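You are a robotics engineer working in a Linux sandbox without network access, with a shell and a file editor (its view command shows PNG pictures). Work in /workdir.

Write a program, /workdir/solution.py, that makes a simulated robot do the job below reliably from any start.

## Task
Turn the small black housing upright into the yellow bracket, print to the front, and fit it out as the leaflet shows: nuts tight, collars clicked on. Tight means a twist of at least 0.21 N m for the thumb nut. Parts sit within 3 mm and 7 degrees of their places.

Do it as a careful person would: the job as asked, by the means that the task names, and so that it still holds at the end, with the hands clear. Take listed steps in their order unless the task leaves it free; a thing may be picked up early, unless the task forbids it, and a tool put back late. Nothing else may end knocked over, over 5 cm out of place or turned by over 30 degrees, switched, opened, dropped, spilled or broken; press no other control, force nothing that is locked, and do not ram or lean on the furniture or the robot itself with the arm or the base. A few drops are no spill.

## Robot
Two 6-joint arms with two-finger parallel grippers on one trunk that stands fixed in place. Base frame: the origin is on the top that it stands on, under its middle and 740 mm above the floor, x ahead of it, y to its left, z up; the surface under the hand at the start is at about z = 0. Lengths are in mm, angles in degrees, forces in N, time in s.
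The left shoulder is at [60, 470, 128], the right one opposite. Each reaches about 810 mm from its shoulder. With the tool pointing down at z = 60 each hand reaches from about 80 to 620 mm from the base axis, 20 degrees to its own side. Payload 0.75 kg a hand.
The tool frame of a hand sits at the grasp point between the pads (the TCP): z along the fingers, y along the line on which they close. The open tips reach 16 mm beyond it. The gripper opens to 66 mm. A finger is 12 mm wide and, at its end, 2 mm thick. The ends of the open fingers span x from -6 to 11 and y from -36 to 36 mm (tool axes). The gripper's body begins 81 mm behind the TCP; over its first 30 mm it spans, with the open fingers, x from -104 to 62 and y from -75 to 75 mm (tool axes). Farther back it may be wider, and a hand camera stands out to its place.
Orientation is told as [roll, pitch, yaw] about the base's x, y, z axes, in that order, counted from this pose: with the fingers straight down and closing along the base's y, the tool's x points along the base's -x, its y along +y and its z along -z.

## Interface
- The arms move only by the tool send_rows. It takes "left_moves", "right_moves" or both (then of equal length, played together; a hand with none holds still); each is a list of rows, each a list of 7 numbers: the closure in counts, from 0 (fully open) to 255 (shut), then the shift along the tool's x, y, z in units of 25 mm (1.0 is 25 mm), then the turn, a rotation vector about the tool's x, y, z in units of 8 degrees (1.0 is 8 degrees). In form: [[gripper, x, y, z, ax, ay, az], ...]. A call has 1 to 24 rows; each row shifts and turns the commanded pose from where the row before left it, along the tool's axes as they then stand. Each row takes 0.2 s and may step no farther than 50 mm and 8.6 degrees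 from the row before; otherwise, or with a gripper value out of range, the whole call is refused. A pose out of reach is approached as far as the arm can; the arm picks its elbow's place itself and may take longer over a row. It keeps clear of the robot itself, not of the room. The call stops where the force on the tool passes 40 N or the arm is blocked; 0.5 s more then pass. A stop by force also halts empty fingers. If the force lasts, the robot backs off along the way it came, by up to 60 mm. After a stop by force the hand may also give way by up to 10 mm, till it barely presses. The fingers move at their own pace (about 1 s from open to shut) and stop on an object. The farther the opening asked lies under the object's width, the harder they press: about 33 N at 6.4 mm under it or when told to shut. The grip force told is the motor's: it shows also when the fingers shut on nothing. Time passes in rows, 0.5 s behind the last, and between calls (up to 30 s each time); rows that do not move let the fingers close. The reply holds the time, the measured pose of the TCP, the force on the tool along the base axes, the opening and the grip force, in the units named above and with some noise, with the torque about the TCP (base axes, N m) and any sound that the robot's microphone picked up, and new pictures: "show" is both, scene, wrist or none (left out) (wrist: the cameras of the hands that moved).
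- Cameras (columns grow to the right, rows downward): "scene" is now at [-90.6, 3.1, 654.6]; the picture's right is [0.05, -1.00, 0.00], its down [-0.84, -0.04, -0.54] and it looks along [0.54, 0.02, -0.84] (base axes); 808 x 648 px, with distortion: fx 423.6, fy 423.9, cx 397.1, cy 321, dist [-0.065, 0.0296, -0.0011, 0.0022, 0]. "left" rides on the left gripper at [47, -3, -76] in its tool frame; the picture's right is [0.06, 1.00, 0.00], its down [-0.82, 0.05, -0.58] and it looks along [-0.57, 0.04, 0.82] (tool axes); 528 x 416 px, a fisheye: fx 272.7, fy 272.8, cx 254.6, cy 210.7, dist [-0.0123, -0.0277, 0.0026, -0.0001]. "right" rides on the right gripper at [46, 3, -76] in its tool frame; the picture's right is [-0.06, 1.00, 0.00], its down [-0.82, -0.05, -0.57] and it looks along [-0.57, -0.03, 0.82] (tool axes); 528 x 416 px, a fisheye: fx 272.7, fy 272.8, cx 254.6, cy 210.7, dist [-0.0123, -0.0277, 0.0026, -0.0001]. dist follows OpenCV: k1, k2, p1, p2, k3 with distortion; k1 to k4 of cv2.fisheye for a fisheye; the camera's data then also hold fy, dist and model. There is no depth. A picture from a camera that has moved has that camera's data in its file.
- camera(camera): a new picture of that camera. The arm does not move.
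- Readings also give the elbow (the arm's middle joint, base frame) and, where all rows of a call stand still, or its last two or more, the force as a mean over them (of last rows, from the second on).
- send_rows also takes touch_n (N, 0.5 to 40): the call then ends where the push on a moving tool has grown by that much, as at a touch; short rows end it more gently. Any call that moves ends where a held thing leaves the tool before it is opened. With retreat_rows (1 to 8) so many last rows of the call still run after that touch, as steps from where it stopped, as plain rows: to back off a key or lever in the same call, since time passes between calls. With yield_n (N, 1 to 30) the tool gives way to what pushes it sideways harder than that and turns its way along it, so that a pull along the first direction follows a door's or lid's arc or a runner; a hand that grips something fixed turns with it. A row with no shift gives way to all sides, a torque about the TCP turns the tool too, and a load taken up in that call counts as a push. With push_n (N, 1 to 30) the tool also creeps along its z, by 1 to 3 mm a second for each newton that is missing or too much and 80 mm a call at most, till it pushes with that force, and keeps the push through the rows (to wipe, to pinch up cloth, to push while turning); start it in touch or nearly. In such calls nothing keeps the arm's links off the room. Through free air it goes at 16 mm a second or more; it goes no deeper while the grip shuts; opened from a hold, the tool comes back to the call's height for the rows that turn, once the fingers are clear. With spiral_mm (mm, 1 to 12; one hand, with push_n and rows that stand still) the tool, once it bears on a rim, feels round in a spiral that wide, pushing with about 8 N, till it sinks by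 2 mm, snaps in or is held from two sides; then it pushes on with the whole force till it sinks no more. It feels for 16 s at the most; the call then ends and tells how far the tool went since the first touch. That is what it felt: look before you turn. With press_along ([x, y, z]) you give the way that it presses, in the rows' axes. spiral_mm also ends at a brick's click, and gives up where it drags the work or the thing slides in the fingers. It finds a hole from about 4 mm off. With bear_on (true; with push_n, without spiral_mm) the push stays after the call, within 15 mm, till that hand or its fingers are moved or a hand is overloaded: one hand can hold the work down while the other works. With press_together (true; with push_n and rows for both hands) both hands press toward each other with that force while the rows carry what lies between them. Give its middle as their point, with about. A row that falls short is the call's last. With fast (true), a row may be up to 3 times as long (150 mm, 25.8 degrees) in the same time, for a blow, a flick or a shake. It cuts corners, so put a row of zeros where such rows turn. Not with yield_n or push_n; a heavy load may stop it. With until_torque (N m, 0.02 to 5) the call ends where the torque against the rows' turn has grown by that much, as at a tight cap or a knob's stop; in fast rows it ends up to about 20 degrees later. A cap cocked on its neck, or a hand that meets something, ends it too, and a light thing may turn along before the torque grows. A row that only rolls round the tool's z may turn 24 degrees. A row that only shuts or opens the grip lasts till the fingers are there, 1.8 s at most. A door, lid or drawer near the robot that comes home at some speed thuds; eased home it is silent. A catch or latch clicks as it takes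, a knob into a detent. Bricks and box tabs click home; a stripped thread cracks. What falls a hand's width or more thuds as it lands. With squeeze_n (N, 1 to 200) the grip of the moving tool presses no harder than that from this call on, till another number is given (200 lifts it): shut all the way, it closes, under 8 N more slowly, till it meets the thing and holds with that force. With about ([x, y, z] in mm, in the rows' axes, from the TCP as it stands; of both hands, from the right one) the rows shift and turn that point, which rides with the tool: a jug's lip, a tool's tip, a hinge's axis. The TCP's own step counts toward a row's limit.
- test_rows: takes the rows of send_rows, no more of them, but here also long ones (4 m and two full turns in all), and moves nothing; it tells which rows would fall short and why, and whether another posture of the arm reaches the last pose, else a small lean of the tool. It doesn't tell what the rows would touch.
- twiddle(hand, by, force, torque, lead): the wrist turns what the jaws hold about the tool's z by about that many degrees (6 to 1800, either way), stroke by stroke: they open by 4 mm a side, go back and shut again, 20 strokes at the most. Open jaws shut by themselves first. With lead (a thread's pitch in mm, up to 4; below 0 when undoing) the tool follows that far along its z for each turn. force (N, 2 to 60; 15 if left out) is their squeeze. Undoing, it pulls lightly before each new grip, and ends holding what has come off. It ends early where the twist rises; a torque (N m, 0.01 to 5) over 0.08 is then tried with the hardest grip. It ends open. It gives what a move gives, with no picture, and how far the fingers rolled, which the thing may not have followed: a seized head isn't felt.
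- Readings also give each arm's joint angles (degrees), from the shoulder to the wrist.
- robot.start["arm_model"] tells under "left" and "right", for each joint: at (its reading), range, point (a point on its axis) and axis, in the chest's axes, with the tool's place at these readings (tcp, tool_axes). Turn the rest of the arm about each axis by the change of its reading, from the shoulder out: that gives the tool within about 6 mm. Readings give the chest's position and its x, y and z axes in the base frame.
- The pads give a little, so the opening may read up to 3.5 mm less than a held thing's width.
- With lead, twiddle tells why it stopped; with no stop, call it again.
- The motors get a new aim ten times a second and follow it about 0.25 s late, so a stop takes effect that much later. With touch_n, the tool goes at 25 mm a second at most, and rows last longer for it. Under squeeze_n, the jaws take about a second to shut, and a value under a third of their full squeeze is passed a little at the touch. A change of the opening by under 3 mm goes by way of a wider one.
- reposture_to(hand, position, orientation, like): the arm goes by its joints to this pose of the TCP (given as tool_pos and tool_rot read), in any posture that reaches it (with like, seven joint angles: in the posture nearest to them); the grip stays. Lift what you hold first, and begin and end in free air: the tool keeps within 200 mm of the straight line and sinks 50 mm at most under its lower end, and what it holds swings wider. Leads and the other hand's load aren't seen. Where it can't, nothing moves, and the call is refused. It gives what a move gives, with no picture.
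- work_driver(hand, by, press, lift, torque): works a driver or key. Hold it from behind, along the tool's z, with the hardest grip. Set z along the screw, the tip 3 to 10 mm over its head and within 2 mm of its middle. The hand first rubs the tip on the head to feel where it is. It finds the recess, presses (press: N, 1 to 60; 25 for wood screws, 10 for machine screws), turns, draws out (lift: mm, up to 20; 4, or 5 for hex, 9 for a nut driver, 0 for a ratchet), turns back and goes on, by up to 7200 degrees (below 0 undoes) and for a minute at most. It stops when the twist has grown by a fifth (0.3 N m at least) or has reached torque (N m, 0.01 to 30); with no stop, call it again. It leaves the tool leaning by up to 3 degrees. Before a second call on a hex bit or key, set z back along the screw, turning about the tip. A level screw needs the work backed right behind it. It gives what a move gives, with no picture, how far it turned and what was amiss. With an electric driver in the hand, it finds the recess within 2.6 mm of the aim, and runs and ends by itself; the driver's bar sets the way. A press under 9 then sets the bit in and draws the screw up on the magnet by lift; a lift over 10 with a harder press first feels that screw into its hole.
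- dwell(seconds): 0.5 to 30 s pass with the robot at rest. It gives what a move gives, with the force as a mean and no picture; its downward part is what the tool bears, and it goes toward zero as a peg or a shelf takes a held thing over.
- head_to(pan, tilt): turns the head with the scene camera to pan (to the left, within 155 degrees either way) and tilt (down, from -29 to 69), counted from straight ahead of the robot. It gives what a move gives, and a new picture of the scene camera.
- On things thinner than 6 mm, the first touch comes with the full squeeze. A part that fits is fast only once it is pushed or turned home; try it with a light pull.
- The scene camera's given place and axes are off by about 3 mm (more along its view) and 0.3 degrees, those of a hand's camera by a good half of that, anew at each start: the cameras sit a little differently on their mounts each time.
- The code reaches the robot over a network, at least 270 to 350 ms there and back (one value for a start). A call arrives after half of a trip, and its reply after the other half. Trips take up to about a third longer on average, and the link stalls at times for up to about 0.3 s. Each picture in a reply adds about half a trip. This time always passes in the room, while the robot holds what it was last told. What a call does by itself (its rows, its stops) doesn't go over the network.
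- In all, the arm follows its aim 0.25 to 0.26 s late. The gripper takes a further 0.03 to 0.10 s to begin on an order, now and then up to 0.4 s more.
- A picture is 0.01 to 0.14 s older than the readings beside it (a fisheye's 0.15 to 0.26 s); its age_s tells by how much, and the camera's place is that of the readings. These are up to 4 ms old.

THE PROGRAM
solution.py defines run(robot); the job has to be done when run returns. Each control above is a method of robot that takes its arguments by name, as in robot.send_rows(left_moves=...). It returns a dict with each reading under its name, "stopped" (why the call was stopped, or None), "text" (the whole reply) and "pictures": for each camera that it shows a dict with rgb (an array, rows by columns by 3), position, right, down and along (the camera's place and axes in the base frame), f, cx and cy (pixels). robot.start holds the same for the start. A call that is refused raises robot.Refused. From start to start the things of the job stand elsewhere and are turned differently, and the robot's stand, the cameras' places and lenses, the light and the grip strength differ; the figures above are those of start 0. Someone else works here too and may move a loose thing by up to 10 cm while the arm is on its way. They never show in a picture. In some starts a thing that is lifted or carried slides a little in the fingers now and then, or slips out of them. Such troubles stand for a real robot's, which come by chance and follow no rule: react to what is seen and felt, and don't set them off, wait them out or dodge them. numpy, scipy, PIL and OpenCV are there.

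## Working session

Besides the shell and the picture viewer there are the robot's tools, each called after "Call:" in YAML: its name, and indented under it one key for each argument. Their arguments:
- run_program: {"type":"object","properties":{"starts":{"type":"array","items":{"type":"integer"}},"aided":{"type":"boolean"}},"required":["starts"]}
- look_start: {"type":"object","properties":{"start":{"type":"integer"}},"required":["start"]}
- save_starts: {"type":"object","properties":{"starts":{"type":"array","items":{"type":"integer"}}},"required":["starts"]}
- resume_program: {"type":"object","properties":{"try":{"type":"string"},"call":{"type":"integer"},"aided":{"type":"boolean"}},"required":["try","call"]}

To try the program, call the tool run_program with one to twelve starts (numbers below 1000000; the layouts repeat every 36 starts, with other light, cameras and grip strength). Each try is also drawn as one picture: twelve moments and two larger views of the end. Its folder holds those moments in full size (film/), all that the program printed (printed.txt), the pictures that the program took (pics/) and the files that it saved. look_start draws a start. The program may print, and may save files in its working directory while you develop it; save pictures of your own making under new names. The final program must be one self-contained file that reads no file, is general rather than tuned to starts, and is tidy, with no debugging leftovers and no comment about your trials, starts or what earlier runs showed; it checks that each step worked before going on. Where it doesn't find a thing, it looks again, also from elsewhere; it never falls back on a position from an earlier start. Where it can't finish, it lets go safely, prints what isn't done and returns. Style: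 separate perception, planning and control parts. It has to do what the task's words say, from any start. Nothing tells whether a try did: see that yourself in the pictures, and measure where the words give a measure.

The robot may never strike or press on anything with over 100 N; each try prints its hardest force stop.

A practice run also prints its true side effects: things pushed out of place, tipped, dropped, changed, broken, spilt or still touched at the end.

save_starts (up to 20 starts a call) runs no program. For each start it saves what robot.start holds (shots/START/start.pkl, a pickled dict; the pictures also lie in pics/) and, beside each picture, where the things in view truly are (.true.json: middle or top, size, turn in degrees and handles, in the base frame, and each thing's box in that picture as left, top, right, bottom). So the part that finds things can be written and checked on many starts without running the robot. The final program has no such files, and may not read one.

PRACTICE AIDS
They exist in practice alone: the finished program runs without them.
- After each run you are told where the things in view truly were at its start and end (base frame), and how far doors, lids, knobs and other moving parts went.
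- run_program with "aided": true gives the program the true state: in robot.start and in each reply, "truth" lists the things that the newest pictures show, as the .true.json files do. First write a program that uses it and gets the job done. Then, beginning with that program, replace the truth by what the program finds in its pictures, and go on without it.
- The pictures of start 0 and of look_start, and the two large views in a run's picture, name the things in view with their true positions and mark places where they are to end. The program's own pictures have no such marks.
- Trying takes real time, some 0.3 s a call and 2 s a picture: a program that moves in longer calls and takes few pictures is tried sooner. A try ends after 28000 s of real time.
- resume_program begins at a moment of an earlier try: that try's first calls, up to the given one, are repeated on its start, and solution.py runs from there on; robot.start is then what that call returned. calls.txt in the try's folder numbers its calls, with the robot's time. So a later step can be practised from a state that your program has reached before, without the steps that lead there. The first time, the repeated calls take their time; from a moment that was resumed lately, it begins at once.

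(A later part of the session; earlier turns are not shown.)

```bash
cd /workdir/runs; sed -n '/TASK fit the housing/,/TASK fit the right toe/p' 024_start40/log.txt | grep -v -E "lower|patch|silh|localise" | cut -c1-200 | awk '!/feel/ || (n++%5==0)' | head -90
```

```text
[29] TASK fit the housing t 58.0 cpu 13
[31] SURVEY ousing[ 93. 253.]L collar[ 202. -367.] collar[ 120. -336.] mb nut[  41. -314.] mb nut[ 186. -269.] spring[199. 387.]  spout[ 187. -194.]  clamp[226.  16.]  spout[ 272. -261.]  clamp[  22. 
[31] CLEAR toe clamp [225.7  15.7   6. ] right [180.   0.   0.] [ 390. -340.    0.]
[34]    edges [(0.81, 131, array([-0.2, -0.2, -0.2,  0.1, -0. ,  0.2]))]
[34] measure toe clamp [-1.6 -0.2 -0.2  0.1 -0.  -1.3]
[39] closed 30.6 [ 0.2  0.4 -8.7 -0.3 -0.1 -0.7]
[39] TROUBLE fit the housing the fingers did not get hold of the toe clamp
[43] SURVEY ousing[ 93. 253.]L collar[ 202. -367.] collar[ 120. -336.] mb nut[  41. -314.] mb nut[ 186. -269.] spring[199. 387.]  spout[ 187. -194.]  clamp[226.  16.]  spout[ 272. -261.]  clamp[  22. 
[43] CLEAR toe clamp [225.6  15.5   5.8] left [0. 0. 0.] [430. 340.   0.]
[46]    edges [(0.97, 104, array([ 0.2, -0.5, -0.1, -0.2,  0. , -0.1])), (0.97, 104, array([ 0.2, -0.4, -0.2, -0.2,  0. ,  0.1]))]
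[46] measure toe clamp [-1.2  1.  -0.1 -0.2  0.  -1.6]
[52] closed 21.7 [ 0.2 -0.5  0.7  0.4 -0.1 -0.2]
[57] load 0.85 [ 0.5  0.  -0.5] [-0.  -0.4 -0.6]
[60] down [ 3.1  1.3  0.5  0.3 -0.1 -0.2] [0.5, -0.8, 2.5]
[63] PLAN housing [  7.9 237.5  18.7] [('left', array([  0., -48.,   0.]), array([190., 240.,   0.]), 11), ('left', array([  0., -10.,   0.]), array([154.3,   0.3,  12. ]), 7)]
[66]    edges [(0.77, 276, array([-2.9, -0.7,  0.7,  0.3, -0.1,  0.2]))]
[66] measure housing [-2.9 -0.9  0.4  0.3 -0.1  0.2]
[71] closed 41.5 [-1.3  0.9  1.5  0.3 -0.  -0.2]
[76] load 0.64 [-3.5 -0.5  1.1] [  0.2 -31.9  -0.1]
[79] load 0.68 [ 0.1 -0.2 -0.1] [ 0.1 -0.1 -0.1]
[82] down [-0.9 -1.5  1.3 -0.2  0.2  0.1] [0.4, 0.4, 4.2]
[85] PLAN housing [189.1 238.5   0. ] [('left', array([  0., -10.,   0.]), array([154.3,   0.3,  12. ]), 7)]
[88]    edges [(0.48, 317, array([ 1.5,  2.4,  0.3, -0.1, -0. ,  0.9]))]
[88] measure housing [ 1.5  2.3  0.3 -0.1 -0.   0.9]
[94] closed 41.4 [ 0.3 -0.1  1.   0.2  0.5 -0.1]
[98] load 0.51 [-0.4 -0.1  0.2] [-0.2  1.1  0.2]
[102] load 0.38 [-0.  -0.   0.3] [-0.   0.9  0. ]
[105] feel 0 [-0.3  0.8 39. ] F [-0.7, -1.4, 0.3]
[110] feel 0 [-0.1 -0.4  7.9] F [-2.0, -0.3, 13.2]
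[119] feel 4 [ 1.6 -0.5 22.1] F [-1.3, -9.2, -0.3]
[125] feel 5 [ 0.6 -0.3  7.8] F [-0.7, 1.4, 13.0]
[133] feel 8 [-0.1 -0.6  9.7] F [0.2, 2.2, 2.3]
[140] feel 10 [-0.9  0.5  7.9] F [1.0, 4.3, 0.2]
[148] feel 13 [-3.1 -1.5 13.2] F [0.5, -1.1, 0.9]
[152] NOT IN housing
[156] load 0.35 [0.1 0.2 0.2] [-0.3  0.5 -0. ]
[160] load 0.34 [0.2 0.3 0. ] [-0.2 -0.4  0.3]
[165] feel 0 [-0.4 -1.5 18.7] F [-1.6, -3.2, 1.2]
[173] feel 3 [-0.1 -0.3 14.3] F [-1.2, -3.5, 1.5]
[180] feel 5 [-0.   0.5  8.6] F [0.2, -1.4, 5.4]
[188] feel 8 [-0.1  0.3 10.8] F [-0.8, -0.3, 0.7]
[196] feel 11 [ 1.7 -0.5 18.8] F [-1.9, -0.4, 2.3]
[203] feel 13 [-1.2  0.7 15.5] F [1.7, 4.9, -0.4]
[207] NOT IN housing
[211] load 0.56 [ 2.2 -0.3  5.5] [-0.5 -2.5  0.3]
[214] load 0.63 [ 0.  -0.3  0.2] [ 0.1  1.9 -0.2]
[218] load 0.6 [-0.1 -0.1  0.1] [-0.   0.1 -0.1]
[224] feel 1 [-1.   0.8 39.9] F [0.0, -5.3, 2.7]
[232] feel 4 [ 0.9  2.5 38.7] F [0.1, -4.9, 0.2]
[239] feel 6 [ 4.7 -1.  38.1] F [1.1, 1.2, 11.1]
[247] feel 9 [ 3.7 -1.2 42.5] F [0.8, -6.3, -0.5]
[254] feel 11 [ 2.7 -3.3 41.1] F [-0.6, -1.1, -0.7]
[261] feel 13 [-4.8 -0.4 39.1] F [-1.3, 4.7, -2.9]
[264] NOT IN housing
[265] TROUBLE fit the housing it does not go in
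[268] load 0.59 [-0.5  0.   0.3] [-0.1  8.4 -0.2]
[271] load 0.58 [0.3 0.  0.5] [-0.  -0.  -0.1]
[274] down [1.6 0.8 1.5 0.  0.1 0.2] [0.0, 1.4, 8.2]
[281] SURVEY ousing[212. 239.] collar[ 202. -367.] collar[ 120. -336.] mb nut[  41. -314.] mb nut[ 186. -269.] spring[199. 387.]  spout[ 187. -194.]  clamp[435. 341.]  spout[ 271. -261.]  clamp[  22. 
[281] PLAN housing [211.6 239.5   0. ] [('left', array([  0., -30.,   0.]), array([154.3,   0.3,  12. ]), 17)]
[284]    edges [(0.83, 240, array([ 0.9,  1.3, -0.1, -0.1, -0.2,  1.8]))]
[284] measure housing [ 1.2  1.2 -0.1 -0.1 -0.2  1.8]
[289] closed 41.3 [-0.4 -0.8  0.4 -0.4 -0.1  0.2]
[293] load 0.8 [-0.1 -0.6 -0.4] [0.4 0.1 0.2]
[297] load 0.78 [-0.1 -0.6 -0.4] [0.4 0.  0.2]
[303] feel 0 [0.2 0.  6.4] F [0.2, -4.4, -0.7]
[308] load 0.7 [-0.1 -0.3 -0.5] [-0.4  0.6  0.1]
[308] home [ 0.5 -1.   2.7 -2.   0.3  0.3]
[313]    in place 0.86 172 [-0.7 -0.1  0.3 -0.1 -0.5  0. ]
[313] confirm housing True
[313] TASK fit the right toe clamp t 558.3 cpu 111
```

```bash
cd /workdir/dev; ls; wc -l src/*.py; cat b.sh; cat exp/h.py; cat ed.py
```

```text
b.sh
ba0.py
base0.py
cal.pkl
cam0.py
ed.py
exp
fing.py
ja.py
l0.py
m0.jpg
m1.jpg
m2.jpg
models.py
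mont.py
off.py
pre.py
sh.py
src
src_v1
t1.py
t10.py
t11.py
t12.py
t13.py
t14.py
t15.py
t16.py
t17.py
t17b.py
t18.py
t19.py
t2.py
t20.py
t21.py
t22.py
t23.py
t24.py
t25.py
t26.py
t27.py
t28.py
t29.py
t3.py
t30.py
t31.py
t32.py
t33.py
t34.py
t35.py
t36.py
t37.py
t4.py
t5.py
t6.py
t7.py
t8.py
t9.py
tools.py
tr.py
v.jpg
v2.jpg
v2.py
    83 src/00_head.py
   120 src/10_shapes.py
   147 src/15_things.py
   238 src/20_vision.py
    50 src/25_locate.py
   191 src/27_survey.py
    59 src/30_calib.py
   173 src/40_plan.py
   160 src/45_choose.py
   175 src/47_bench.py
   317 src/50_arm.py
   386 src/60_job.py
  2099 total
#!/bin/bash
cd /workdir/dev; cat src/*.py exp/h.py "$@" > /workdir/solution.py; python3 -m py_compile /workdir/solution.py


# ---------------- development harness ----------------
import pickle, time, os, traceback
np.set_printoptions(suppress=True, precision=1, linewidth=250)
_LOG = open('log.txt', 'a', buffering=1)
def log(*a):
    __builtins__['print'](f'[{Spy.n}]', *a, file=_LOG) if isinstance(__builtins__, dict) else __builtins__.print(f'[{Spy.n}]', *a, file=_LOG)
class Spy:
    n = 0
    calls = []
    def __init__(self, robot):
        self.robot = robot; self.start = robot.start; self.Refused = robot.Refused; self.truth = robot.start.get('truth')
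    def __getattr__(self, name):
        def call(**k):
            r = getattr(self.robot, name)(**k)
            Spy.n += 1
            if r.get('truth') is not None: self.truth = r['truth']
            extra = [l[:150] for l in r['text'].split('\n') if l.strip() and not l.startswith(('t:', 'left_', 'right_', 'chest', 'head pan', 'left joints allow', 'right joints allow', 'stops so far'))]
            if name != 'camera' and extra: log('    !', *extra)
            Spy.calls.append((Spy.n, name, k, {a: b for a, b in r.items() if a != 'pictures'}))
            return r
        return call
def keep(picture, tag, **more):
    d = dict(jpg=cv2.imencode('.png', picture.rgb)[1], pose=picture.pose, focal=picture.focal, middle=picture.middle, k=picture.k, fisheye=picture.fisheye,
             tool=getattr(picture, 'tool', None), reading=getattr(picture, 'reading', None), **more)
    pickle.dump(d, open(f'k{Spy.n:04d}_{tag}.pkl', 'wb'))
def finish():
    pickle.dump(dict(calls=Spy.calls), open('calls.pkl', 'wb'))
def checkpoint(name, state):
    link = state.link; robot = link.robot; link.robot = None
    readings = link.readings; link.readings = {k: v for k, v in readings.items() if k != 'pictures'}
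    class P(pickle.Pickler):
        def persistent_id(self, o):
            if isinstance(o, (Kind, Shape, type, dict)):
                for k, v in globals().items():
                    if o is v and k.isidentifier() and not k.startswith('__') and (not isinstance(o, type) or o.__module__ == Arm.__module__): return k
    with open(f'cp_{name}.pkl', 'wb') as f: P(f).dump((Spy.n, state))
    link.robot = robot; link.readings = readings
def restore(path, robot):
    class U(pickle.Unpickler):
        def persistent_load(self, k): return globals()[k]
    Spy.n, state = U(open(path, 'rb')).load()
    state.link.robot = robot; state.bench.steps = assembly_steps()
    return state
_insist = Job.insist
def insist(self, name, task, **k):
    checkpoint(name.replace('the ', '').replace(' ', '_'), self)
    log('TASK', name, 't', self.link.readings['t'], 'cpu', round(time.process_time()))
    return _insist(self, name, task, **k)
Job.insist = insist
experiment = run
def run(robot):
    try: experiment(Spy(robot))
    except Exception: log(traceback.format_exc()); print(traceback.format_exc()[-120:])
    finally: log('END cpu', round(time.process_time())); finish()
def sub(p,*pairs):
    p='/workdir/dev/'+p; s=open(p).read()
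    for a,b in zip(pairs[::2],pairs[1::2]):
        assert s.count(a)==1,(p,a,s.count(a))
        s=s.replace(a,b)
    open(p,'w').write(s)
```

```bash
cd /workdir/dev; cat src/00_head.py src/10_shapes.py src/15_things.py
```

```text
"""Assemble the cable guide: housing, toe clamps, thumb nuts, spring, slider, spouts and collars.

Lengths are in mm, angles in degrees, poses are 4 x 4 matrices in the base frame.
The file has four parts: geometry, perception, planning and control.
"""
import copy
import itertools
from contextlib import suppress
from dataclasses import dataclass, field
from functools import partial

import cv2
import numpy as np
from scipy.spatial import ConvexHull
from scipy.spatial.transform import Rotation

# ======================================================================================
# Geometry: poses and the shapes of the things
# ======================================================================================

UP = np.array([0.0, 0.0, 1.0])


def unit(v):
    v = np.asarray(v, float)
    return v / (np.linalg.norm(v, axis=-1, keepdims=True) + 1e-12)


def turn(vector):
    """Rotation matrix of a rotation vector."""
    return cv2.Rodrigues(np.radians(np.asarray(vector, float)))[0]


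def turn_vector(matrix):
    return Rotation.from_matrix(matrix).as_rotvec(degrees=True)


def pose(position=(0, 0, 0), rotation=np.eye(3)):
    out = np.eye(4)
    out[:3, :3], out[:3, 3] = rotation, position
    return out


def inverse(frame):
    return pose(-frame[:3, :3].T @ frame[:3, 3], frame[:3, :3].T)


def carry(frame, points):
    """Points given in a frame, in the frame's parent."""
    return np.asarray(points, float) @ frame[:3, :3].T + frame[:3, 3]


def shifted(frame, by):
    return pose(frame[:3, 3] + by, frame[:3, :3])


def nudge(step, pivot):
    """Rigid motion of a shift step[:3] and a turn step[3:] about a pivot."""
    rotation = turn(step[3:])
    return pose(pivot + step[:3] - rotation @ pivot, rotation)


def difference(goal, start):
    """Shift and turn, along the base axes, that lead from one pose to another."""
    return np.r_[goal[:3, 3] - start[:3, 3], turn_vector(goal[:3, :3] @ start[:3, :3].T)]


def displaced(frame, step):
    return pose(frame[:3, 3] + step[:3], turn(step[3:]) @ frame[:3, :3])


def heading(vector):
    return float(np.degrees(np.arctan2(vector[1], vector[0])))


def angle_between(a, b):
    return float(np.degrees(np.arccos(np.clip(unit(a) @ unit(b), -1, 1))))


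def wrapped(angle):
    return (angle + 180) % 360 - 180


# Typical colours of the surfaces. Only their differences across an edge are used.
COLOURS = {
    'table': (175, 163, 138), 'shade': (80, 72, 56), 'hole': (12, 12, 12), 'finger': (26, 24, 22),
    'yellow': (190, 148, 18),
    'black': (48, 48, 50),
    'orange': (215, 70, 32), 'orange side': (140, 42, 18),
    'brass': (165, 138, 55), 'brass side': (120, 88, 25), 'thread': (55, 38, 12),
    'green': (50, 140, 65), 'green side': (28, 80, 34),
    'white': (235, 230, 222), 'white side': (165, 160, 148),
    'steel': (150, 150, 152), 'steel side': (105, 103, 98),
    'grey': (125, 127, 133), 'grey side': (66, 66, 66),
}
SURFACE = {name: index for index, name in enumerate(COLOURS)}


class Solid:
    """Convex body between two matching outlines; the faces that look along `face` have the colour `top`."""

    def __init__(self, lower, upper, top, side=None, face=UP):
        lower, upper = np.asarray(lower, float), np.asarray(upper, float)
        self.corners = np.vstack([lower, upper])
        planes = np.unique(np.round(ConvexHull(self.corners).equations, 6), axis=0)
        self.normals, self.offsets = planes[:, :3], planes[:, 3]
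        side = side or (top + ' side' if top + ' side' in SURFACE else top)
        self.surfaces = np.where(self.normals @ face > 0.6, SURFACE[top], SURFACE[side])
        self.edges = [(a, b) for ring in (lower, upper) for a, b in zip(ring, np.roll(ring, 1, 0))]
        self.edges += list(zip(lower, upper))
        self.centre = (self.corners.min(0) + self.corners.max(0)) / 2
        self.radius = np.linalg.norm(self.corners - self.centre, axis=1).max()

    def cast(self, origin, rays):
        """Indices of the rays that hit, with the distance and the surface met."""
        to_centre = self.centre - origin
        near = np.flatnonzero((rays @ to_centre) ** 2 > to_centre @ to_centre - self.radius ** 2)
        slope = rays[near] @ self.normals.T
        reach = -(self.normals @ origin + self.offsets) / np.where(np.abs(slope) < 1e-9, 1e-9, slope)
        entry = np.where(slope < -1e-9, reach, -np.inf)
        depth = entry.max(1)
        hit = (depth > 0) & (depth < np.where(slope >= -1e-9, reach, np.inf).min(1))
        return near[hit], depth[hit], self.surfaces[entry[hit].argmax(1)]

    def distance(self, points):
        """A lower bound of the distance to points, negative inside."""
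        return (points @ self.normals.T + self.offsets).max(1)


class Tube(Solid):
    """Upright cylinder with a bore through it."""

    def __init__(self, radius, bore, low, high, colour):
        outer, inner = ([np.array([(x, y, z) for x, y in arc(0, 0, r)]) for z in (low, high)]
                        for r in (radius, bore / np.cos(np.pi / 32)))
        super().__init__(*outer, colour)
        self.bore, self.ends, self.wall = bore, (low, high), SURFACE[colour + ' side']
        self.surfaces[self.normals[:, 2] < -0.6] = SURFACE[colour]
        self.edges += [(a, b) for ring in inner for a, b in zip(ring, np.roll(ring, 1, 0))]

    def cast(self, origin, rays):
        index, depth, surface = super().cast(origin, rays)
        entry, across = origin + depth[:, None] * rays[index], rays[index, :2]
        a, b, c = (across ** 2).sum(1) + 1e-12, (entry[:, :2] * across).sum(1), (entry[:, :2] ** 2).sum(1) - self.bore ** 2
        run = (c < 0) * (np.sqrt(np.abs(b * b - a * c)) - b) / a
        height = entry[:, 2] + run * rays[index, 2]
        hit = (c >= 0) | (self.ends[0] < height) & (height < self.ends[1])
        return index[hit], (depth + run)[hit], np.where(c < 0, self.wall, surface)[hit]


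class Shape:
    """Union of solids, with sample points along their edges; the true edges may lie `rough` off these."""

    def __init__(self, solids, spacing, rough=0.0):
        self.solids, self.rough = solids, rough
        points, tangents = [], []
        for a, b in (edge for solid in solids for edge in solid.edges):
            length = np.linalg.norm(b - a)
            if length > 0.3:
                count = max(1, round(length / spacing))
                points.append(a + np.outer((np.arange(count) + 0.5) / count, b - a))
                tangents.append(np.tile((b - a) / length, (count, 1)))
        self.points, self.tangents = np.vstack(points), np.vstack(tangents)

    def around(self, middle, radius):
        """The same shape with only the sample points near a place."""
        part, near = copy.copy(self), np.linalg.norm(self.points - middle, axis=1) < radius
        part.points, part.tangents = self.points[near], self.tangents[near]
        return part


def prism(outline, low, high, top, side=None):
    return Solid([(x, y, low) for x, y in outline], [(x, y, high) for x, y in outline], top, side)


def rectangle(x0, x1, y0, y1):
    return [(x0, y0), (x1, y0), (x1, y1), (x0, y1)]


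def arc(x, y, radius, start=0, end=360, count=32):
    angles = np.radians(np.linspace(start, end, count, endpoint=end - start < 360))
    return list(zip(x + radius * np.cos(angles), y + radius * np.sin(angles)))


def rounded(x0, x1, y0, y1, radius):
    corners = rectangle(x0 + radius, x1 - radius, y0 + radius, y1 - radius)
    return [point for n, (x, y) in enumerate(corners) for point in arc(x, y, radius, 180 + 90 * n, 270 + 90 * n, 3)]


def cylinder(radius, low, high, top, side=None, y=0.0, x=0.0):
    return prism(arc(x, y, radius, count=32 if radius > 6 else 16), low, high, top, side)


def spot(radius, height, colour, y=0.0, x=0.0):
    """A round mark on a top face, such as the mouth of a hole."""
    return cylinder(radius, height - 0.1, height + radius * 0.002 + 0.02 / radius, colour, colour, y, x)


def slab(outline, front, back, top, side=None):
    """Prism along x with an outline in y and z; the face to the front has the colour `top`."""
    return Solid([(front, y, z) for y, z in outline], [(back, y, z) for y, z in outline], top, side, (-1, 0, 0))


# The bracket's frame: origin under its middle, FRONT toward -x. The housing's frame: origin in the
# middle of its underside, print toward -x, tall tower toward +y.
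POCKET_FLOOR = 12.0
WALL_TOP = 52.0
PEDESTAL_TOP = 60.6
STUD_Y, STUD_TOP = 105.1, 89.6
TALL_MOUTH = np.array([0.0, 30.0, 174.0])
SHORT_MOUTH = np.array([0.0, -30.0, 118.4])
CLAMP_HOLE = 18.0
FINGER_TIP = 16.0
TIP = np.array([3.0, 0.0, FINGER_TIP])  # the middle between the finger tips, in the tool frame
FULL_OPENING = 66.0
CAMERA, SIGHT = np.array([47.0, 0.0, -76.0]), np.array([-0.57, 0.0, 0.82])  # roughly, in the tool frame


def bracket_shape():
    solids = [prism(rectangle(-50, 50, -135, 135), 2.5, 12.2, 'yellow')]
    for s in (-1, 1):
        solids += [prism(rectangle(-15.6, 15.6, s * 66, s * 122.1), 12.2, PEDESTAL_TOP, 'yellow'),
                   prism(rectangle(-24.4, 24.4, s * 52, s * 64.6), 12.2, WALL_TOP, 'yellow'),
                   prism(rectangle(s * 20.4, s * 24.4, -52, 52), 12.2, WALL_TOP - 0.1, 'yellow'),
                   cylinder(3.65, PEDESTAL_TOP, STUD_TOP, 'steel', 'steel', y=s * STUD_Y)]
        for t in (-1, 1):
            solids += [spot(4.5, 12.2, 'steel', s * 120, t * 36.4),
                       prism(rectangle(t * 12, t * 15.7, s * 67.4, s * 78.2), PEDESTAL_TOP, 65, 'yellow')]
    return Shape(solids, 4)


def housing_shape():
    wide, thick = 49.5, 18.7
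    belly = arc(wide - 5.5, 5.5, 5.5, 270, 360, 4) + rectangle(-wide, wide, 0, 84.3)[2:] + arc(35 - wide, 35, 35, 180, 270, 9)
    solids = [slab(belly, -thick, thick, 'black'),
              prism(rounded(-thick, thick, 10.7, wide, 2.5), 84.3, 159.8, 'black'),
              prism(rounded(-thick, thick, -wide, -10.7, 2.5), 84.3, 104.1, 'black'),
              slab(rectangle(-63.5, 63.5, 39.8, 47.3), -8.5, 8.5, 'black'),
              slab(rectangle(-40.1, 38.9, 46, 78.8), -thick - 0.02, 0.1 - thick, 'orange', 'orange')]
    for _, y, z in (TALL_MOUTH, SHORT_MOUTH):
        solids += [cylinder(15.4, z - 14.3, z, 'black', y=y), spot(11.45, z, 'hole', y)]
    for s, z in ((1, 63), (1, 91), (1, 142), (-1, 63), (-1, 91)):
        solids.append(slab(rectangle(s * (wide - 1), s * (wide + 1.8), z - 6, z + 6), -7.3, 7.3, 'orange', 'orange'))
    return Shape(solids, 3)


def foot_plates(shoulders):
    return Shape([prism(arc(x, y, 109.7, 22.5, 382.5, 8), 0, 10.4, 'black') for x, y, _ in shoulders], 6)


def robot_shape(shoulders):
    """The post of the scene camera and the feet of the arms."""
    solids = [cylinder(50, 0, 45, 'grey'), cylinder(42, 45, 85, 'grey'),
              Solid([(x, y, 85) for x, y in arc(-4, 0, 25, count=12)], [(x, y, 600) for x, y in arc(-131, 0, 25, count=12)], 'grey')]
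    for x, y, _ in shoulders:
        solids += [cylinder(72, 10, 80, 'black', y=y, x=x), cylinder(58, 80, 160, 'black', y=y, x=x),
                   prism(rectangle(x - 240, x - 50, y - 52, y + 52), 0, 80, 'black')]
    return Shape(solids + foot_plates(shoulders).solids, 50)


def finger_shape(opening):
    """Both fingers in the tool frame."""
    solids = []
    for s in (-1, 1):
        def at(x, y, z):
            return x, s * (opening / 2 + y), z
        solids += [Solid([at(8.3, 0.5, FINGER_TIP), at(-1.7, 0.5, FINGER_TIP), at(-1.7, 2.2, FINGER_TIP), at(8.3, 2.2, FINGER_TIP)],
                         [at(20.3, 5, -45), at(-25, 7.3, -45), at(-25, 29.5, -45), at(20.3, 29.5, -45)], 'finger'),
                   prism(rectangle(-25, 25, s * (opening / 2 + 7.5), s * (opening / 2 + 45)), -75, -45, 'finger')]
    return Shape(solids, 3)


def ring_shape(radius, height, bore, colour, inside):
    return Shape([cylinder(radius, 0, height, colour), spot(bore, height, inside)], 3)


STANDING, LYING, HEAD_DOWN = (0, 0, 0), (0, 90, 0), (0, 180, 0)


@dataclass(frozen=True, eq=False)
class Kind:
    """A sort of thing. Its frame has the origin in the middle of its underside."""
    name: str
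    colour: str
    shape: Shape
    height: float
    radius: float              # of a circle round it, seen from above
    width: float = 0.0         # between the fingers
    grip: tuple = (0, 0, 0)    # the point that the finger tips go to
    round: bool = True
    rests: tuple = (STANDING,)  # the ways it may rest on the table, as turns from the way it is fitted
    depth_doubt: float = 1.2   # how well its size in a hand's picture tells its distance
    face: Shape = None         # the part of it that shows its colour, if not all of it does

    @property
    def middle(self):
        return self.height / 2 * UP

    def resting(self, rest, place=(0, 0)):
        """Its pose on the table, with its middle over a place."""
        rotation = turn(rest)
        lowest = 0.0 if rest == STANDING else min((solid.corners @ rotation[2]).min() for solid in self.shape.solids)
        return pose([*(place[:2] - (rotation @ self.middle)[:2]), -lowest], rotation)


# The leaflet stands like a tent. Its frame: origin under the middle of its lower front edge, print toward -x.
LEAFLET = Kind('leaflet', 'paper', Shape([Solid([(x, y, 0) for x, y in rectangle(0, 193, -210, 210)],
                                                [(x, y, 265) for x, y in rectangle(132, 138, -210, 210)], 'white')], 10), 0, 230, round=False)
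BRACKET = Kind('bracket', 'yellow', bracket_shape(), STUD_TOP, 144, round=False)
HOUSING = Kind('housing', 'black', housing_shape(), 174, 64, 41.5, (0, 30, 128), round=False,
               rests=(STANDING, LYING, (0, -90, 0), (-96.9, 0, 0), (103.8, 0, 0)))
CLAMP = Kind('toe clamp', 'grey', Shape([prism(rectangle(-34, 34, -11, 11), 0, 12, 'steel', 'shade'),
                                         spot(5.4, 12, 'hole', x=CLAMP_HOLE)], 2), 12, 36, 22, (16, 0, 4), round=False,
             face=Shape([prism(rectangle(-34, 34, -11, 11), 9, 12, 'steel')], 10))
NUT = Kind('thumb nut', 'yellow', Shape([cylinder(8, 0, 6, 'brass'), cylinder(14.6, 6, 16, 'brass'), spot(4.6, 16, 'thread')], 3, rough=0.4),
           16, 15, 30, (0, 0, 4), rests=(STANDING, LYING, HEAD_DOWN), depth_doubt=3.0)
SPRING = Kind('spring', 'green', ring_shape(10.2, 45, 6.5, 'green', 'green side'), 45, 11, 21, (0, 0, 32), rests=(STANDING, LYING))
SLIDER = Kind('slider', 'grey', ring_shape(11, 14, 6, 'white', 'white side'), 14, 11, 22, (0, 0, 7.5), rests=(STANDING, LYING))
SPOUT = Kind('hose spout', 'grey', Shape([cylinder(11, 0, 14, 'grey'), cylinder(15.5, 14, 17, 'grey'), cylinder(10.2, 17, 50, 'grey'),
                                          spot(7, 50, 'hole')], 3, rough=0.2), 50, 16, 20, (0, 0, 30), rests=(STANDING, (0, 99.1, 0)))
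COLLAR = Kind('collar', 'orange', Shape([Tube(20, 16, 0, 17, 'orange'), Tube(20, 11.55, 17, 20.5, 'orange')], 3), 20.5, 20, 40, (0, 0, 8),
              rests=(STANDING, LYING, HEAD_DOWN))


@dataclass(eq=False)
class Thing:
    kind: Kind
    pose: np.ndarray

    @property
    def body(self):
        return self.kind.shape, self.pose

    @property
    def middle(self):
        return carry(self.pose, self.kind.middle)

    @property
    def top(self):
        return max(carry(self.pose, solid.corners)[:, 2].max() for solid in self.kind.shape.solids)

    @property
    def spins_freely(self):
        """Whether it looks the same however it is turned on the table."""
        return self.kind.round and abs(self.pose[2, 2]) > 0.9

    def turned(self, angle):
        return Thing(self.kind, nudge(np.r_[0, 0, 0, angle * UP], self.middle) @ self.pose)
```

```bash
cd /workdir/dev; cat src/20_vision.py src/25_locate.py
```

```text
# ======================================================================================
# Perception
# ======================================================================================

def tone(rgb):
    """Brightness, redness and yellowness."""
    r, g, b = np.moveaxis(np.asarray(rgb, np.float32), -1, 0)
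    total = (r + g + b + 30) / 3
    return np.stack([total / 300, (r - g) / total, (0.3 * r + 0.7 * g - b) / total], -1)


PAINT = np.array(list(COLOURS.values()), float)
SHINY = [SURFACE['steel'], SURFACE['steel side'], SURFACE['brass']]


class Picture:
    """A camera picture with its lens and its pose."""

    def __init__(self, data):
        self.rgb = np.asarray(data['rgb'])
        left, _, right = np.linalg.svd(np.column_stack([data['right'], data['down'], data['along']]))
        self.pose = pose(data['position'], left @ right)
        self.focal = np.array([data['f'], data.get('fy', data['f'])])
        self.middle = np.array([data['cx'], data['cy']])
        self.k = np.r_[data.get('dist', ()), np.zeros(5)]
        self.fisheye = data.get('model') == 'fisheye'
        self.smooth = cv2.GaussianBlur(self.rgb.astype(np.float32), (0, 0), 0.6)
        self.tone = tone(self.smooth)

    def project(self, points):
        local = carry(inverse(self.pose), points)
        k = self.k
        if self.fisheye:
            off_axis = np.hypot(local[..., 0], local[..., 1]) + 1e-9
            angle = np.minimum(np.arctan2(off_axis, local[..., 2]), 1.5)
            return local[..., :2] * (angle * self._bulge(angle) / off_axis)[..., None] * self.focal + self.middle
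        return self._distort(local[..., :2] / np.maximum(local[..., 2:], 1.0)) * self.focal + self.middle

    def _bulge(self, angle):
        return np.polyval([*self.k[3::-1], 1.0], angle ** 2)

    def _distort(self, flat):
        k1, k2, p1, p2, k3 = self.k[:5]
        x, y = flat[..., 0], flat[..., 1]
        r2 = x * x + y * y
        gain = 1 + r2 * (k1 + r2 * (k2 + r2 * k3))
        return np.stack([x * gain + 2 * p1 * x * y + p2 * (r2 + 2 * x * x),
                         y * gain + p1 * (r2 + 2 * y * y) + 2 * p2 * x * y], -1)

    def rays(self, pixels):
        seen = (np.asarray(pixels, float) - self.middle) / self.focal
        if self.fisheye:
            radius = np.linalg.norm(seen, axis=-1, keepdims=True) + 1e-9
            angle = radius
            for _ in range(12):
                angle = np.minimum(radius / self._bulge(angle), 1.5)
            local = np.concatenate([seen / radius * np.sin(angle), np.cos(angle)], -1)
        else:
            flat = seen
            for _ in range(8):
                flat = flat + seen - self._distort(flat)
            local = unit(np.concatenate([flat, np.ones_like(flat[..., :1])], -1))
        return local @ self.pose[:3, :3].T

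    def on_plane(self, pixels, height):
        rays, eye = self.rays(pixels), self.pose[:3, 3]
        return eye + rays * ((height - eye[2]) / rays[..., 2:])

    def shows(self, pixels, margin=4):
        height, width = self.rgb.shape[:2]
        inside = np.all((pixels > margin) & (pixels < np.array([width, height]) - 1 - margin), -1)
        if self.fisheye:
            inside &= np.linalg.norm((pixels - self.middle) / self.focal, axis=-1) < 0.92
        return inside

    @staticmethod
    def sample(image, pixels):
        grid = np.asarray(pixels, np.float32)
        return cv2.remap(image, grid[..., 0], grid[..., 1], cv2.INTER_LINEAR, borderMode=cv2.BORDER_REPLICATE)


def surfaces_met(eye, rays, bodies):
    """The surface that each ray meets first, and the index of its body (-1 for the table)."""
    depth = np.full(len(rays), np.inf)
    surface = np.full(len(rays), SURFACE['table'])
    owner = np.full(len(rays), -1)
    for number, (shape, frame) in enumerate(bodies):
        origin, local = carry(inverse(frame), eye), rays @ frame[:3, :3]
        for solid in shape.solids:
            index, distance, met = solid.cast(origin, local)
            nearer = distance < depth[index]
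            index = index[nearer]
            depth[index], surface[index], owner[index] = distance[nearer], met[nearer], number
    return surface, owner


@dataclass
class Outline:
    """Edge points that should be visible, with their picture normals and the change of tone across them."""
    points: np.ndarray
    normals: np.ndarray
    change: np.ndarray  # direction in which the tone changes across the edge
    gauge: np.ndarray   # weights of red, green and blue that measure this change, 1 when in full
    shiny: np.ndarray   # whether one side is metal, which may be the brighter or the darker
    body: np.ndarray


def visible_outline(picture, bodies, others, clear=3.0):
    """The edges of `bodies` that part two different surfaces, as far as no other body hides them."""
    points = np.vstack([carry(frame, shape.points) for shape, frame in bodies])
    tangents = np.vstack([shape.tangents @ frame[:3, :3].T for shape, frame in bodies])
    body = np.concatenate([np.full(len(shape.points), n) for n, (shape, _) in enumerate(bodies)])
    pixels = picture.project(points)
    along = picture.project(points + 0.5 * tangents) - pixels
    normals = unit(along) @ np.array([[0.0, 1.0], [-1.0, 0.0]])
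    eye, everything = picture.pose[:3, 3], list(bodies) + list(others)

    def probe(index, offsets):
        spots = pixels[index] + np.multiply.outer(offsets, normals[index])
        surface, owner = surfaces_met(eye, picture.rays(spots.reshape(-1, 2)), everything)
        return surface.reshape(len(offsets), -1), owner.reshape(len(offsets), -1)

    keep = np.flatnonzero(picture.shows(pixels) & (np.linalg.norm(along, axis=1) > 0.05))
    close, owner = probe(keep, [-0.03, 0.03])
    parts = (close[0] != close[1]) & np.any(owner == body[keep], 0)
    keep, close = keep[parts], close[:, parts]
    wide, _ = probe(keep, [-1.2, 1.2, -clear, clear])
    plain = np.all(wide[:2] == close, 0)
    plain &= np.all(wide != SURFACE['finger'], 0) | np.any(close == SURFACE['finger'], 0) & (clear == 0)
    keep, close = keep[plain], close[:, plain]
    change = tone(PAINT[close[1]]) - tone(PAINT[close[0]])
    shiny = np.isin(close, SHINY).any(0) & (np.abs(change[:, 0]) < 0.2)
    change[shiny, 0] = 0.12
    middle = PAINT[close].mean(0)
    gauge = np.einsum('nkc,nc->nk', tone(middle[:, None] + np.eye(3)) - tone(middle)[:, None], unit(change))
    gauge /= np.linalg.norm(change, axis=1, keepdims=True) + 0.1
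    return Outline(points[keep], normals[keep], unit(change), gauge, shiny, body[keep])


def edge_strength(picture, outline, spots, span, pick=slice(None)):
    """How much the picture changes at `spots` (point, trial, 2) in the way that each edge should; 1 is in full."""
    def across(image, distance):
        step = distance * outline.normals[pick, None, :]
        return picture.sample(image, spots + step) - picture.sample(image, spots - step)

    shiny = outline.shiny[pick]
    amount = np.einsum('ntc,nc->nt', across(picture.smooth, span), outline.gauge[pick])
    seen = across(picture.tone, max(span, 1.6))
    darker = np.minimum(across(picture.tone[..., 0], span), 0) * shiny[:, None]
    amount -= 1800 * darker * outline.gauge[pick].mean(1, keepdims=True).clip(0)
    seen[shiny, :, 0] = np.abs(seen[shiny, :, 0])
    agreement = np.einsum('ntc,nc->nt', unit(seen), outline.change[pick])
    return np.maximum(amount, 0) * np.clip(2.5 * agreement - 0.75, 0, 1)


def best_shift(picture, outline, reach):
    """The shift of the whole outline, in pixels, that lays it best on the picture's edges."""
    pick = np.linspace(0, len(outline.points) - 1, min(len(outline.points), 160)).astype(int)
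    steps = np.arange(-reach, reach + 0.1, 2.0 if reach > 12 else 1.0)
    shifts = np.stack(np.meshgrid(steps, steps), -1).reshape(-1, 2)
    strength = edge_strength(picture, outline, picture.project(outline.points[pick])[:, None, :] + shifts, 2.5, pick)
    score = (strength / (strength + 0.3)).mean(0)
    return shifts[np.argmax(score * (1 - 0.15 * (shifts ** 2).sum(1) / reach ** 2))]


def nearest_edges(picture, pixels, outline, reach):
    """For each outline point, the offset of its edge along the normal and that edge's weight."""
    offsets = np.arange(-reach - 0.5, reach + 0.6, 0.5)
    spots = pixels[:, None, :] + offsets[:, None] * outline.normals[:, None, :]
    strength = edge_strength(picture, outline, spots, 0.9)
    before, here, after = strength[:, :-2], strength[:, 1:-1], strength[:, 2:]
    quality = ((here >= before) & (here > after)) * here ** 2 / (here ** 2 + 0.1 ** 2)
    best = np.argmax(quality * np.abs(here) ** 0.4 * np.exp(-0.4 * (offsets[1:-1] / reach) ** 2), 1)
    row = np.arange(len(best))
    before, here, after = before[row, best], here[row, best], after[row, best]
    fine = 0.25 * (after - before) / np.maximum(2 * here - before - after, 1e-6)
    return offsets[1:-1][best] + np.clip(fine, -0.25, 0.25), quality[row, best]


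@dataclass
class Fit:
    motion: np.ndarray       # takes the bodies from where they were thought to be to where they are seen
    score: float             # share of the expected edges that the picture shows
    count: int               # number of expected edge points
    information: np.ndarray  # what the edges tell of the shift and turn about the pivot
    evidence: np.ndarray     # the information times the shift and turn that the edges alone would give
    step: np.ndarray         # the motion as a shift and a turn about the pivot


def fit_edges(picture, bodies, others, pivot, spread, search=0, reaches=(6, 4, 2.5, 2), clear=3.0, depth_doubt=0.0, start=np.zeros(6)):
    """Moves the bodies, as one, onto their edges in the picture.

    `spread` is the prior uncertainty (deviations or a covariance) of the shift and turn about `pivot`,
    `search` how many pixels off the bodies may be at first, and `depth_doubt` how well at best their
    apparent size tells their distance.
    """
    pivot = np.asarray(pivot, float)
    sight = np.r_[depth_doubt * unit(pivot - picture.pose[:3, 3]), 0, 0, 0]
    spread = np.asarray(spread, float)
    prior = np.linalg.inv(spread if spread.ndim == 2 else np.diag(spread ** 2))
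    step, information, score, count = start, np.zeros((6, 6)), 0.0, 0
    rough = max(shape.rough for shape, _ in bodies)

    def pixels_and_slopes(points):
        here = picture.project(carry(nudge(step, pivot), points))
        return here, np.stack([(picture.project(carry(nudge(step + 0.01 * axis, pivot), points)) - here) / 0.01
                               for axis in np.eye(6)], -1)

    for reach in ([None] if search else []) + list(reaches):
        motion = nudge(step, pivot)
        outline = visible_outline(picture, [(shape, motion @ frame) for shape, frame in bodies], others, clear)
        count = len(outline.points)
        if count < 10:
            return Fit(motion, 0.0, count, np.zeros((6, 6)), np.zeros(6), step)
        points = carry(inverse(motion), outline.points)
        pixels, slopes = pixels_and_slopes(points)
        if reach is None:
            slopes = slopes.reshape(-1, 6)
            wanted = np.tile(best_shift(picture, outline, search), count)
            step = step + np.linalg.solve(slopes.T @ slopes / count + prior, slopes.T @ wanted / count)
            continue
        offsets, quality = nearest_edges(picture, pixels, outline, reach)
        slopes = np.einsum('nc,ncp->np', outline.normals, slopes)
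        change = np.zeros(6)
        for width in np.geomspace(reach, max(0.6, reach / 5), 6):
            weights = quality / (1 + ((offsets - slopes @ change) / width) ** 2) ** 2
            weights *= min(1.0, 100 / count) / max(0.5, width) ** 2
            information = slopes.T @ (weights[:, None] * slopes)
            change = np.linalg.solve(information + prior, slopes.T @ (weights * offsets) - prior @ step)
        step = step + change
        near = np.abs(offsets - slopes @ change) < 1.2 + rough * np.linalg.norm(slopes[:, :3], axis=1)
        score = float(np.mean(np.minimum(1, 2 * quality) * near))
    soften = np.linalg.inv(np.eye(6) + information @ np.outer(sight, sight))
    information, evidence = soften @ information, soften @ (information + prior) @ step
    step = np.linalg.solve(information + prior, evidence)
    return Fit(nudge(step, pivot), score, count, information, evidence, step)


def fit_resting(picture, thing, others, search):
    """Fits a thing that rests on the table; its height is left a little free, for the camera's is not sure."""
    spread = [1 + search / 4, 1 + search / 4, 1.5, 0.3, 0.3, 0.01 if thing.spins_freely else 3.0]
    return fit_edges(picture, [thing.body], others, thing.middle, spread, search, depth_doubt=1.5 * thing.kind.depth_doubt)


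def fit_held(picture, kind, in_hand, others):
    """The pose in the hand of a thing that may have slid along the fingers or turned about their line, and its score."""
    axes = np.kron(np.eye(2), picture.tool[:3, :3])
    snug, loose = np.array([1.0, 0.3, 1.0, 0.5, 1.5, 0.5]), np.array([3, 0.4, 4, 0.7, 6, 0.7])
    best = (-np.inf, in_hand, 0.0)
    for angle, spread in [(0, snug)] + [(angle, loose) for angle in (0, 10, -10, 20, -20, 32, -32, 45, -45)]:
        start = picture.tool @ nudge(np.r_[0, 0, 0, 0, angle, 0], TIP / 2) @ in_hand
        fit = fit_edges(picture, [(kind.shape, start)], others, carry(picture.tool, TIP / 2),
                        axes @ np.diag(spread ** 2) @ axes.T, search=4 * spread[2], depth_doubt=kind.depth_doubt)
        strain = np.linalg.norm(axes.T @ fit.step / spread)
        merit = fit.score - 0.05 * max(0, strain - 2) - 0.002 * abs(angle) - 0.1 * (spread is loose)
        if merit > best[0]:
            best = (merit, inverse(picture.tool) @ fit.motion @ start, fit.score)
        if merit > 0.55:
            break
    return best[1:]


def fit_fingers(picture, opening, doubt):
    """Fits the open fingers in a picture whose pose is given in the tool frame."""
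    fingers, best = [(finger_shape(opening), pose())], None
    starts = itertools.product((0, -3, 3), repeat=3) if doubt[1, 1] > 1 else [(0, 0, 0)]
    for start in sorted(starts, key=np.linalg.norm):
        fit = fit_edges(picture, fingers, [], TIP, doubt, clear=0, start=np.r_[start, 0, 0, 0])
        best = fit if best is None or fit.score > best.score else best
        if best.score > 0.75:
            break
    return best


def correct_scene_camera(picture, shoulders):
    """Corrects the scene camera's pose by the arms' foot plates in its picture."""
    fit = fit_edges(picture, [(foot_plates(shoulders), pose())], [(robot_shape(shoulders), pose([0, 0, -0.1]))], picture.pose[:3, 3],
                    [3, 3, 5, 0.3, 0.3, 0.3], search=8)
    if fit.score > 0.5:
        picture.pose = inverse(fit.motion) @ picture.pose


def fit_seat(picture, base, seat, others):
    """Fits the part of a thing around a point at which another is to go in or on."""
    return fit_edges(picture, [(base.kind.shape.around(seat, 38), base.pose)], others, carry(base.pose, seat),
                     [1.5, 1.5, 0.3, 0.1, 0.1, 0.01 if base.spins_freely else 0.7], search=6, reaches=(3, 2.5, 2))
```

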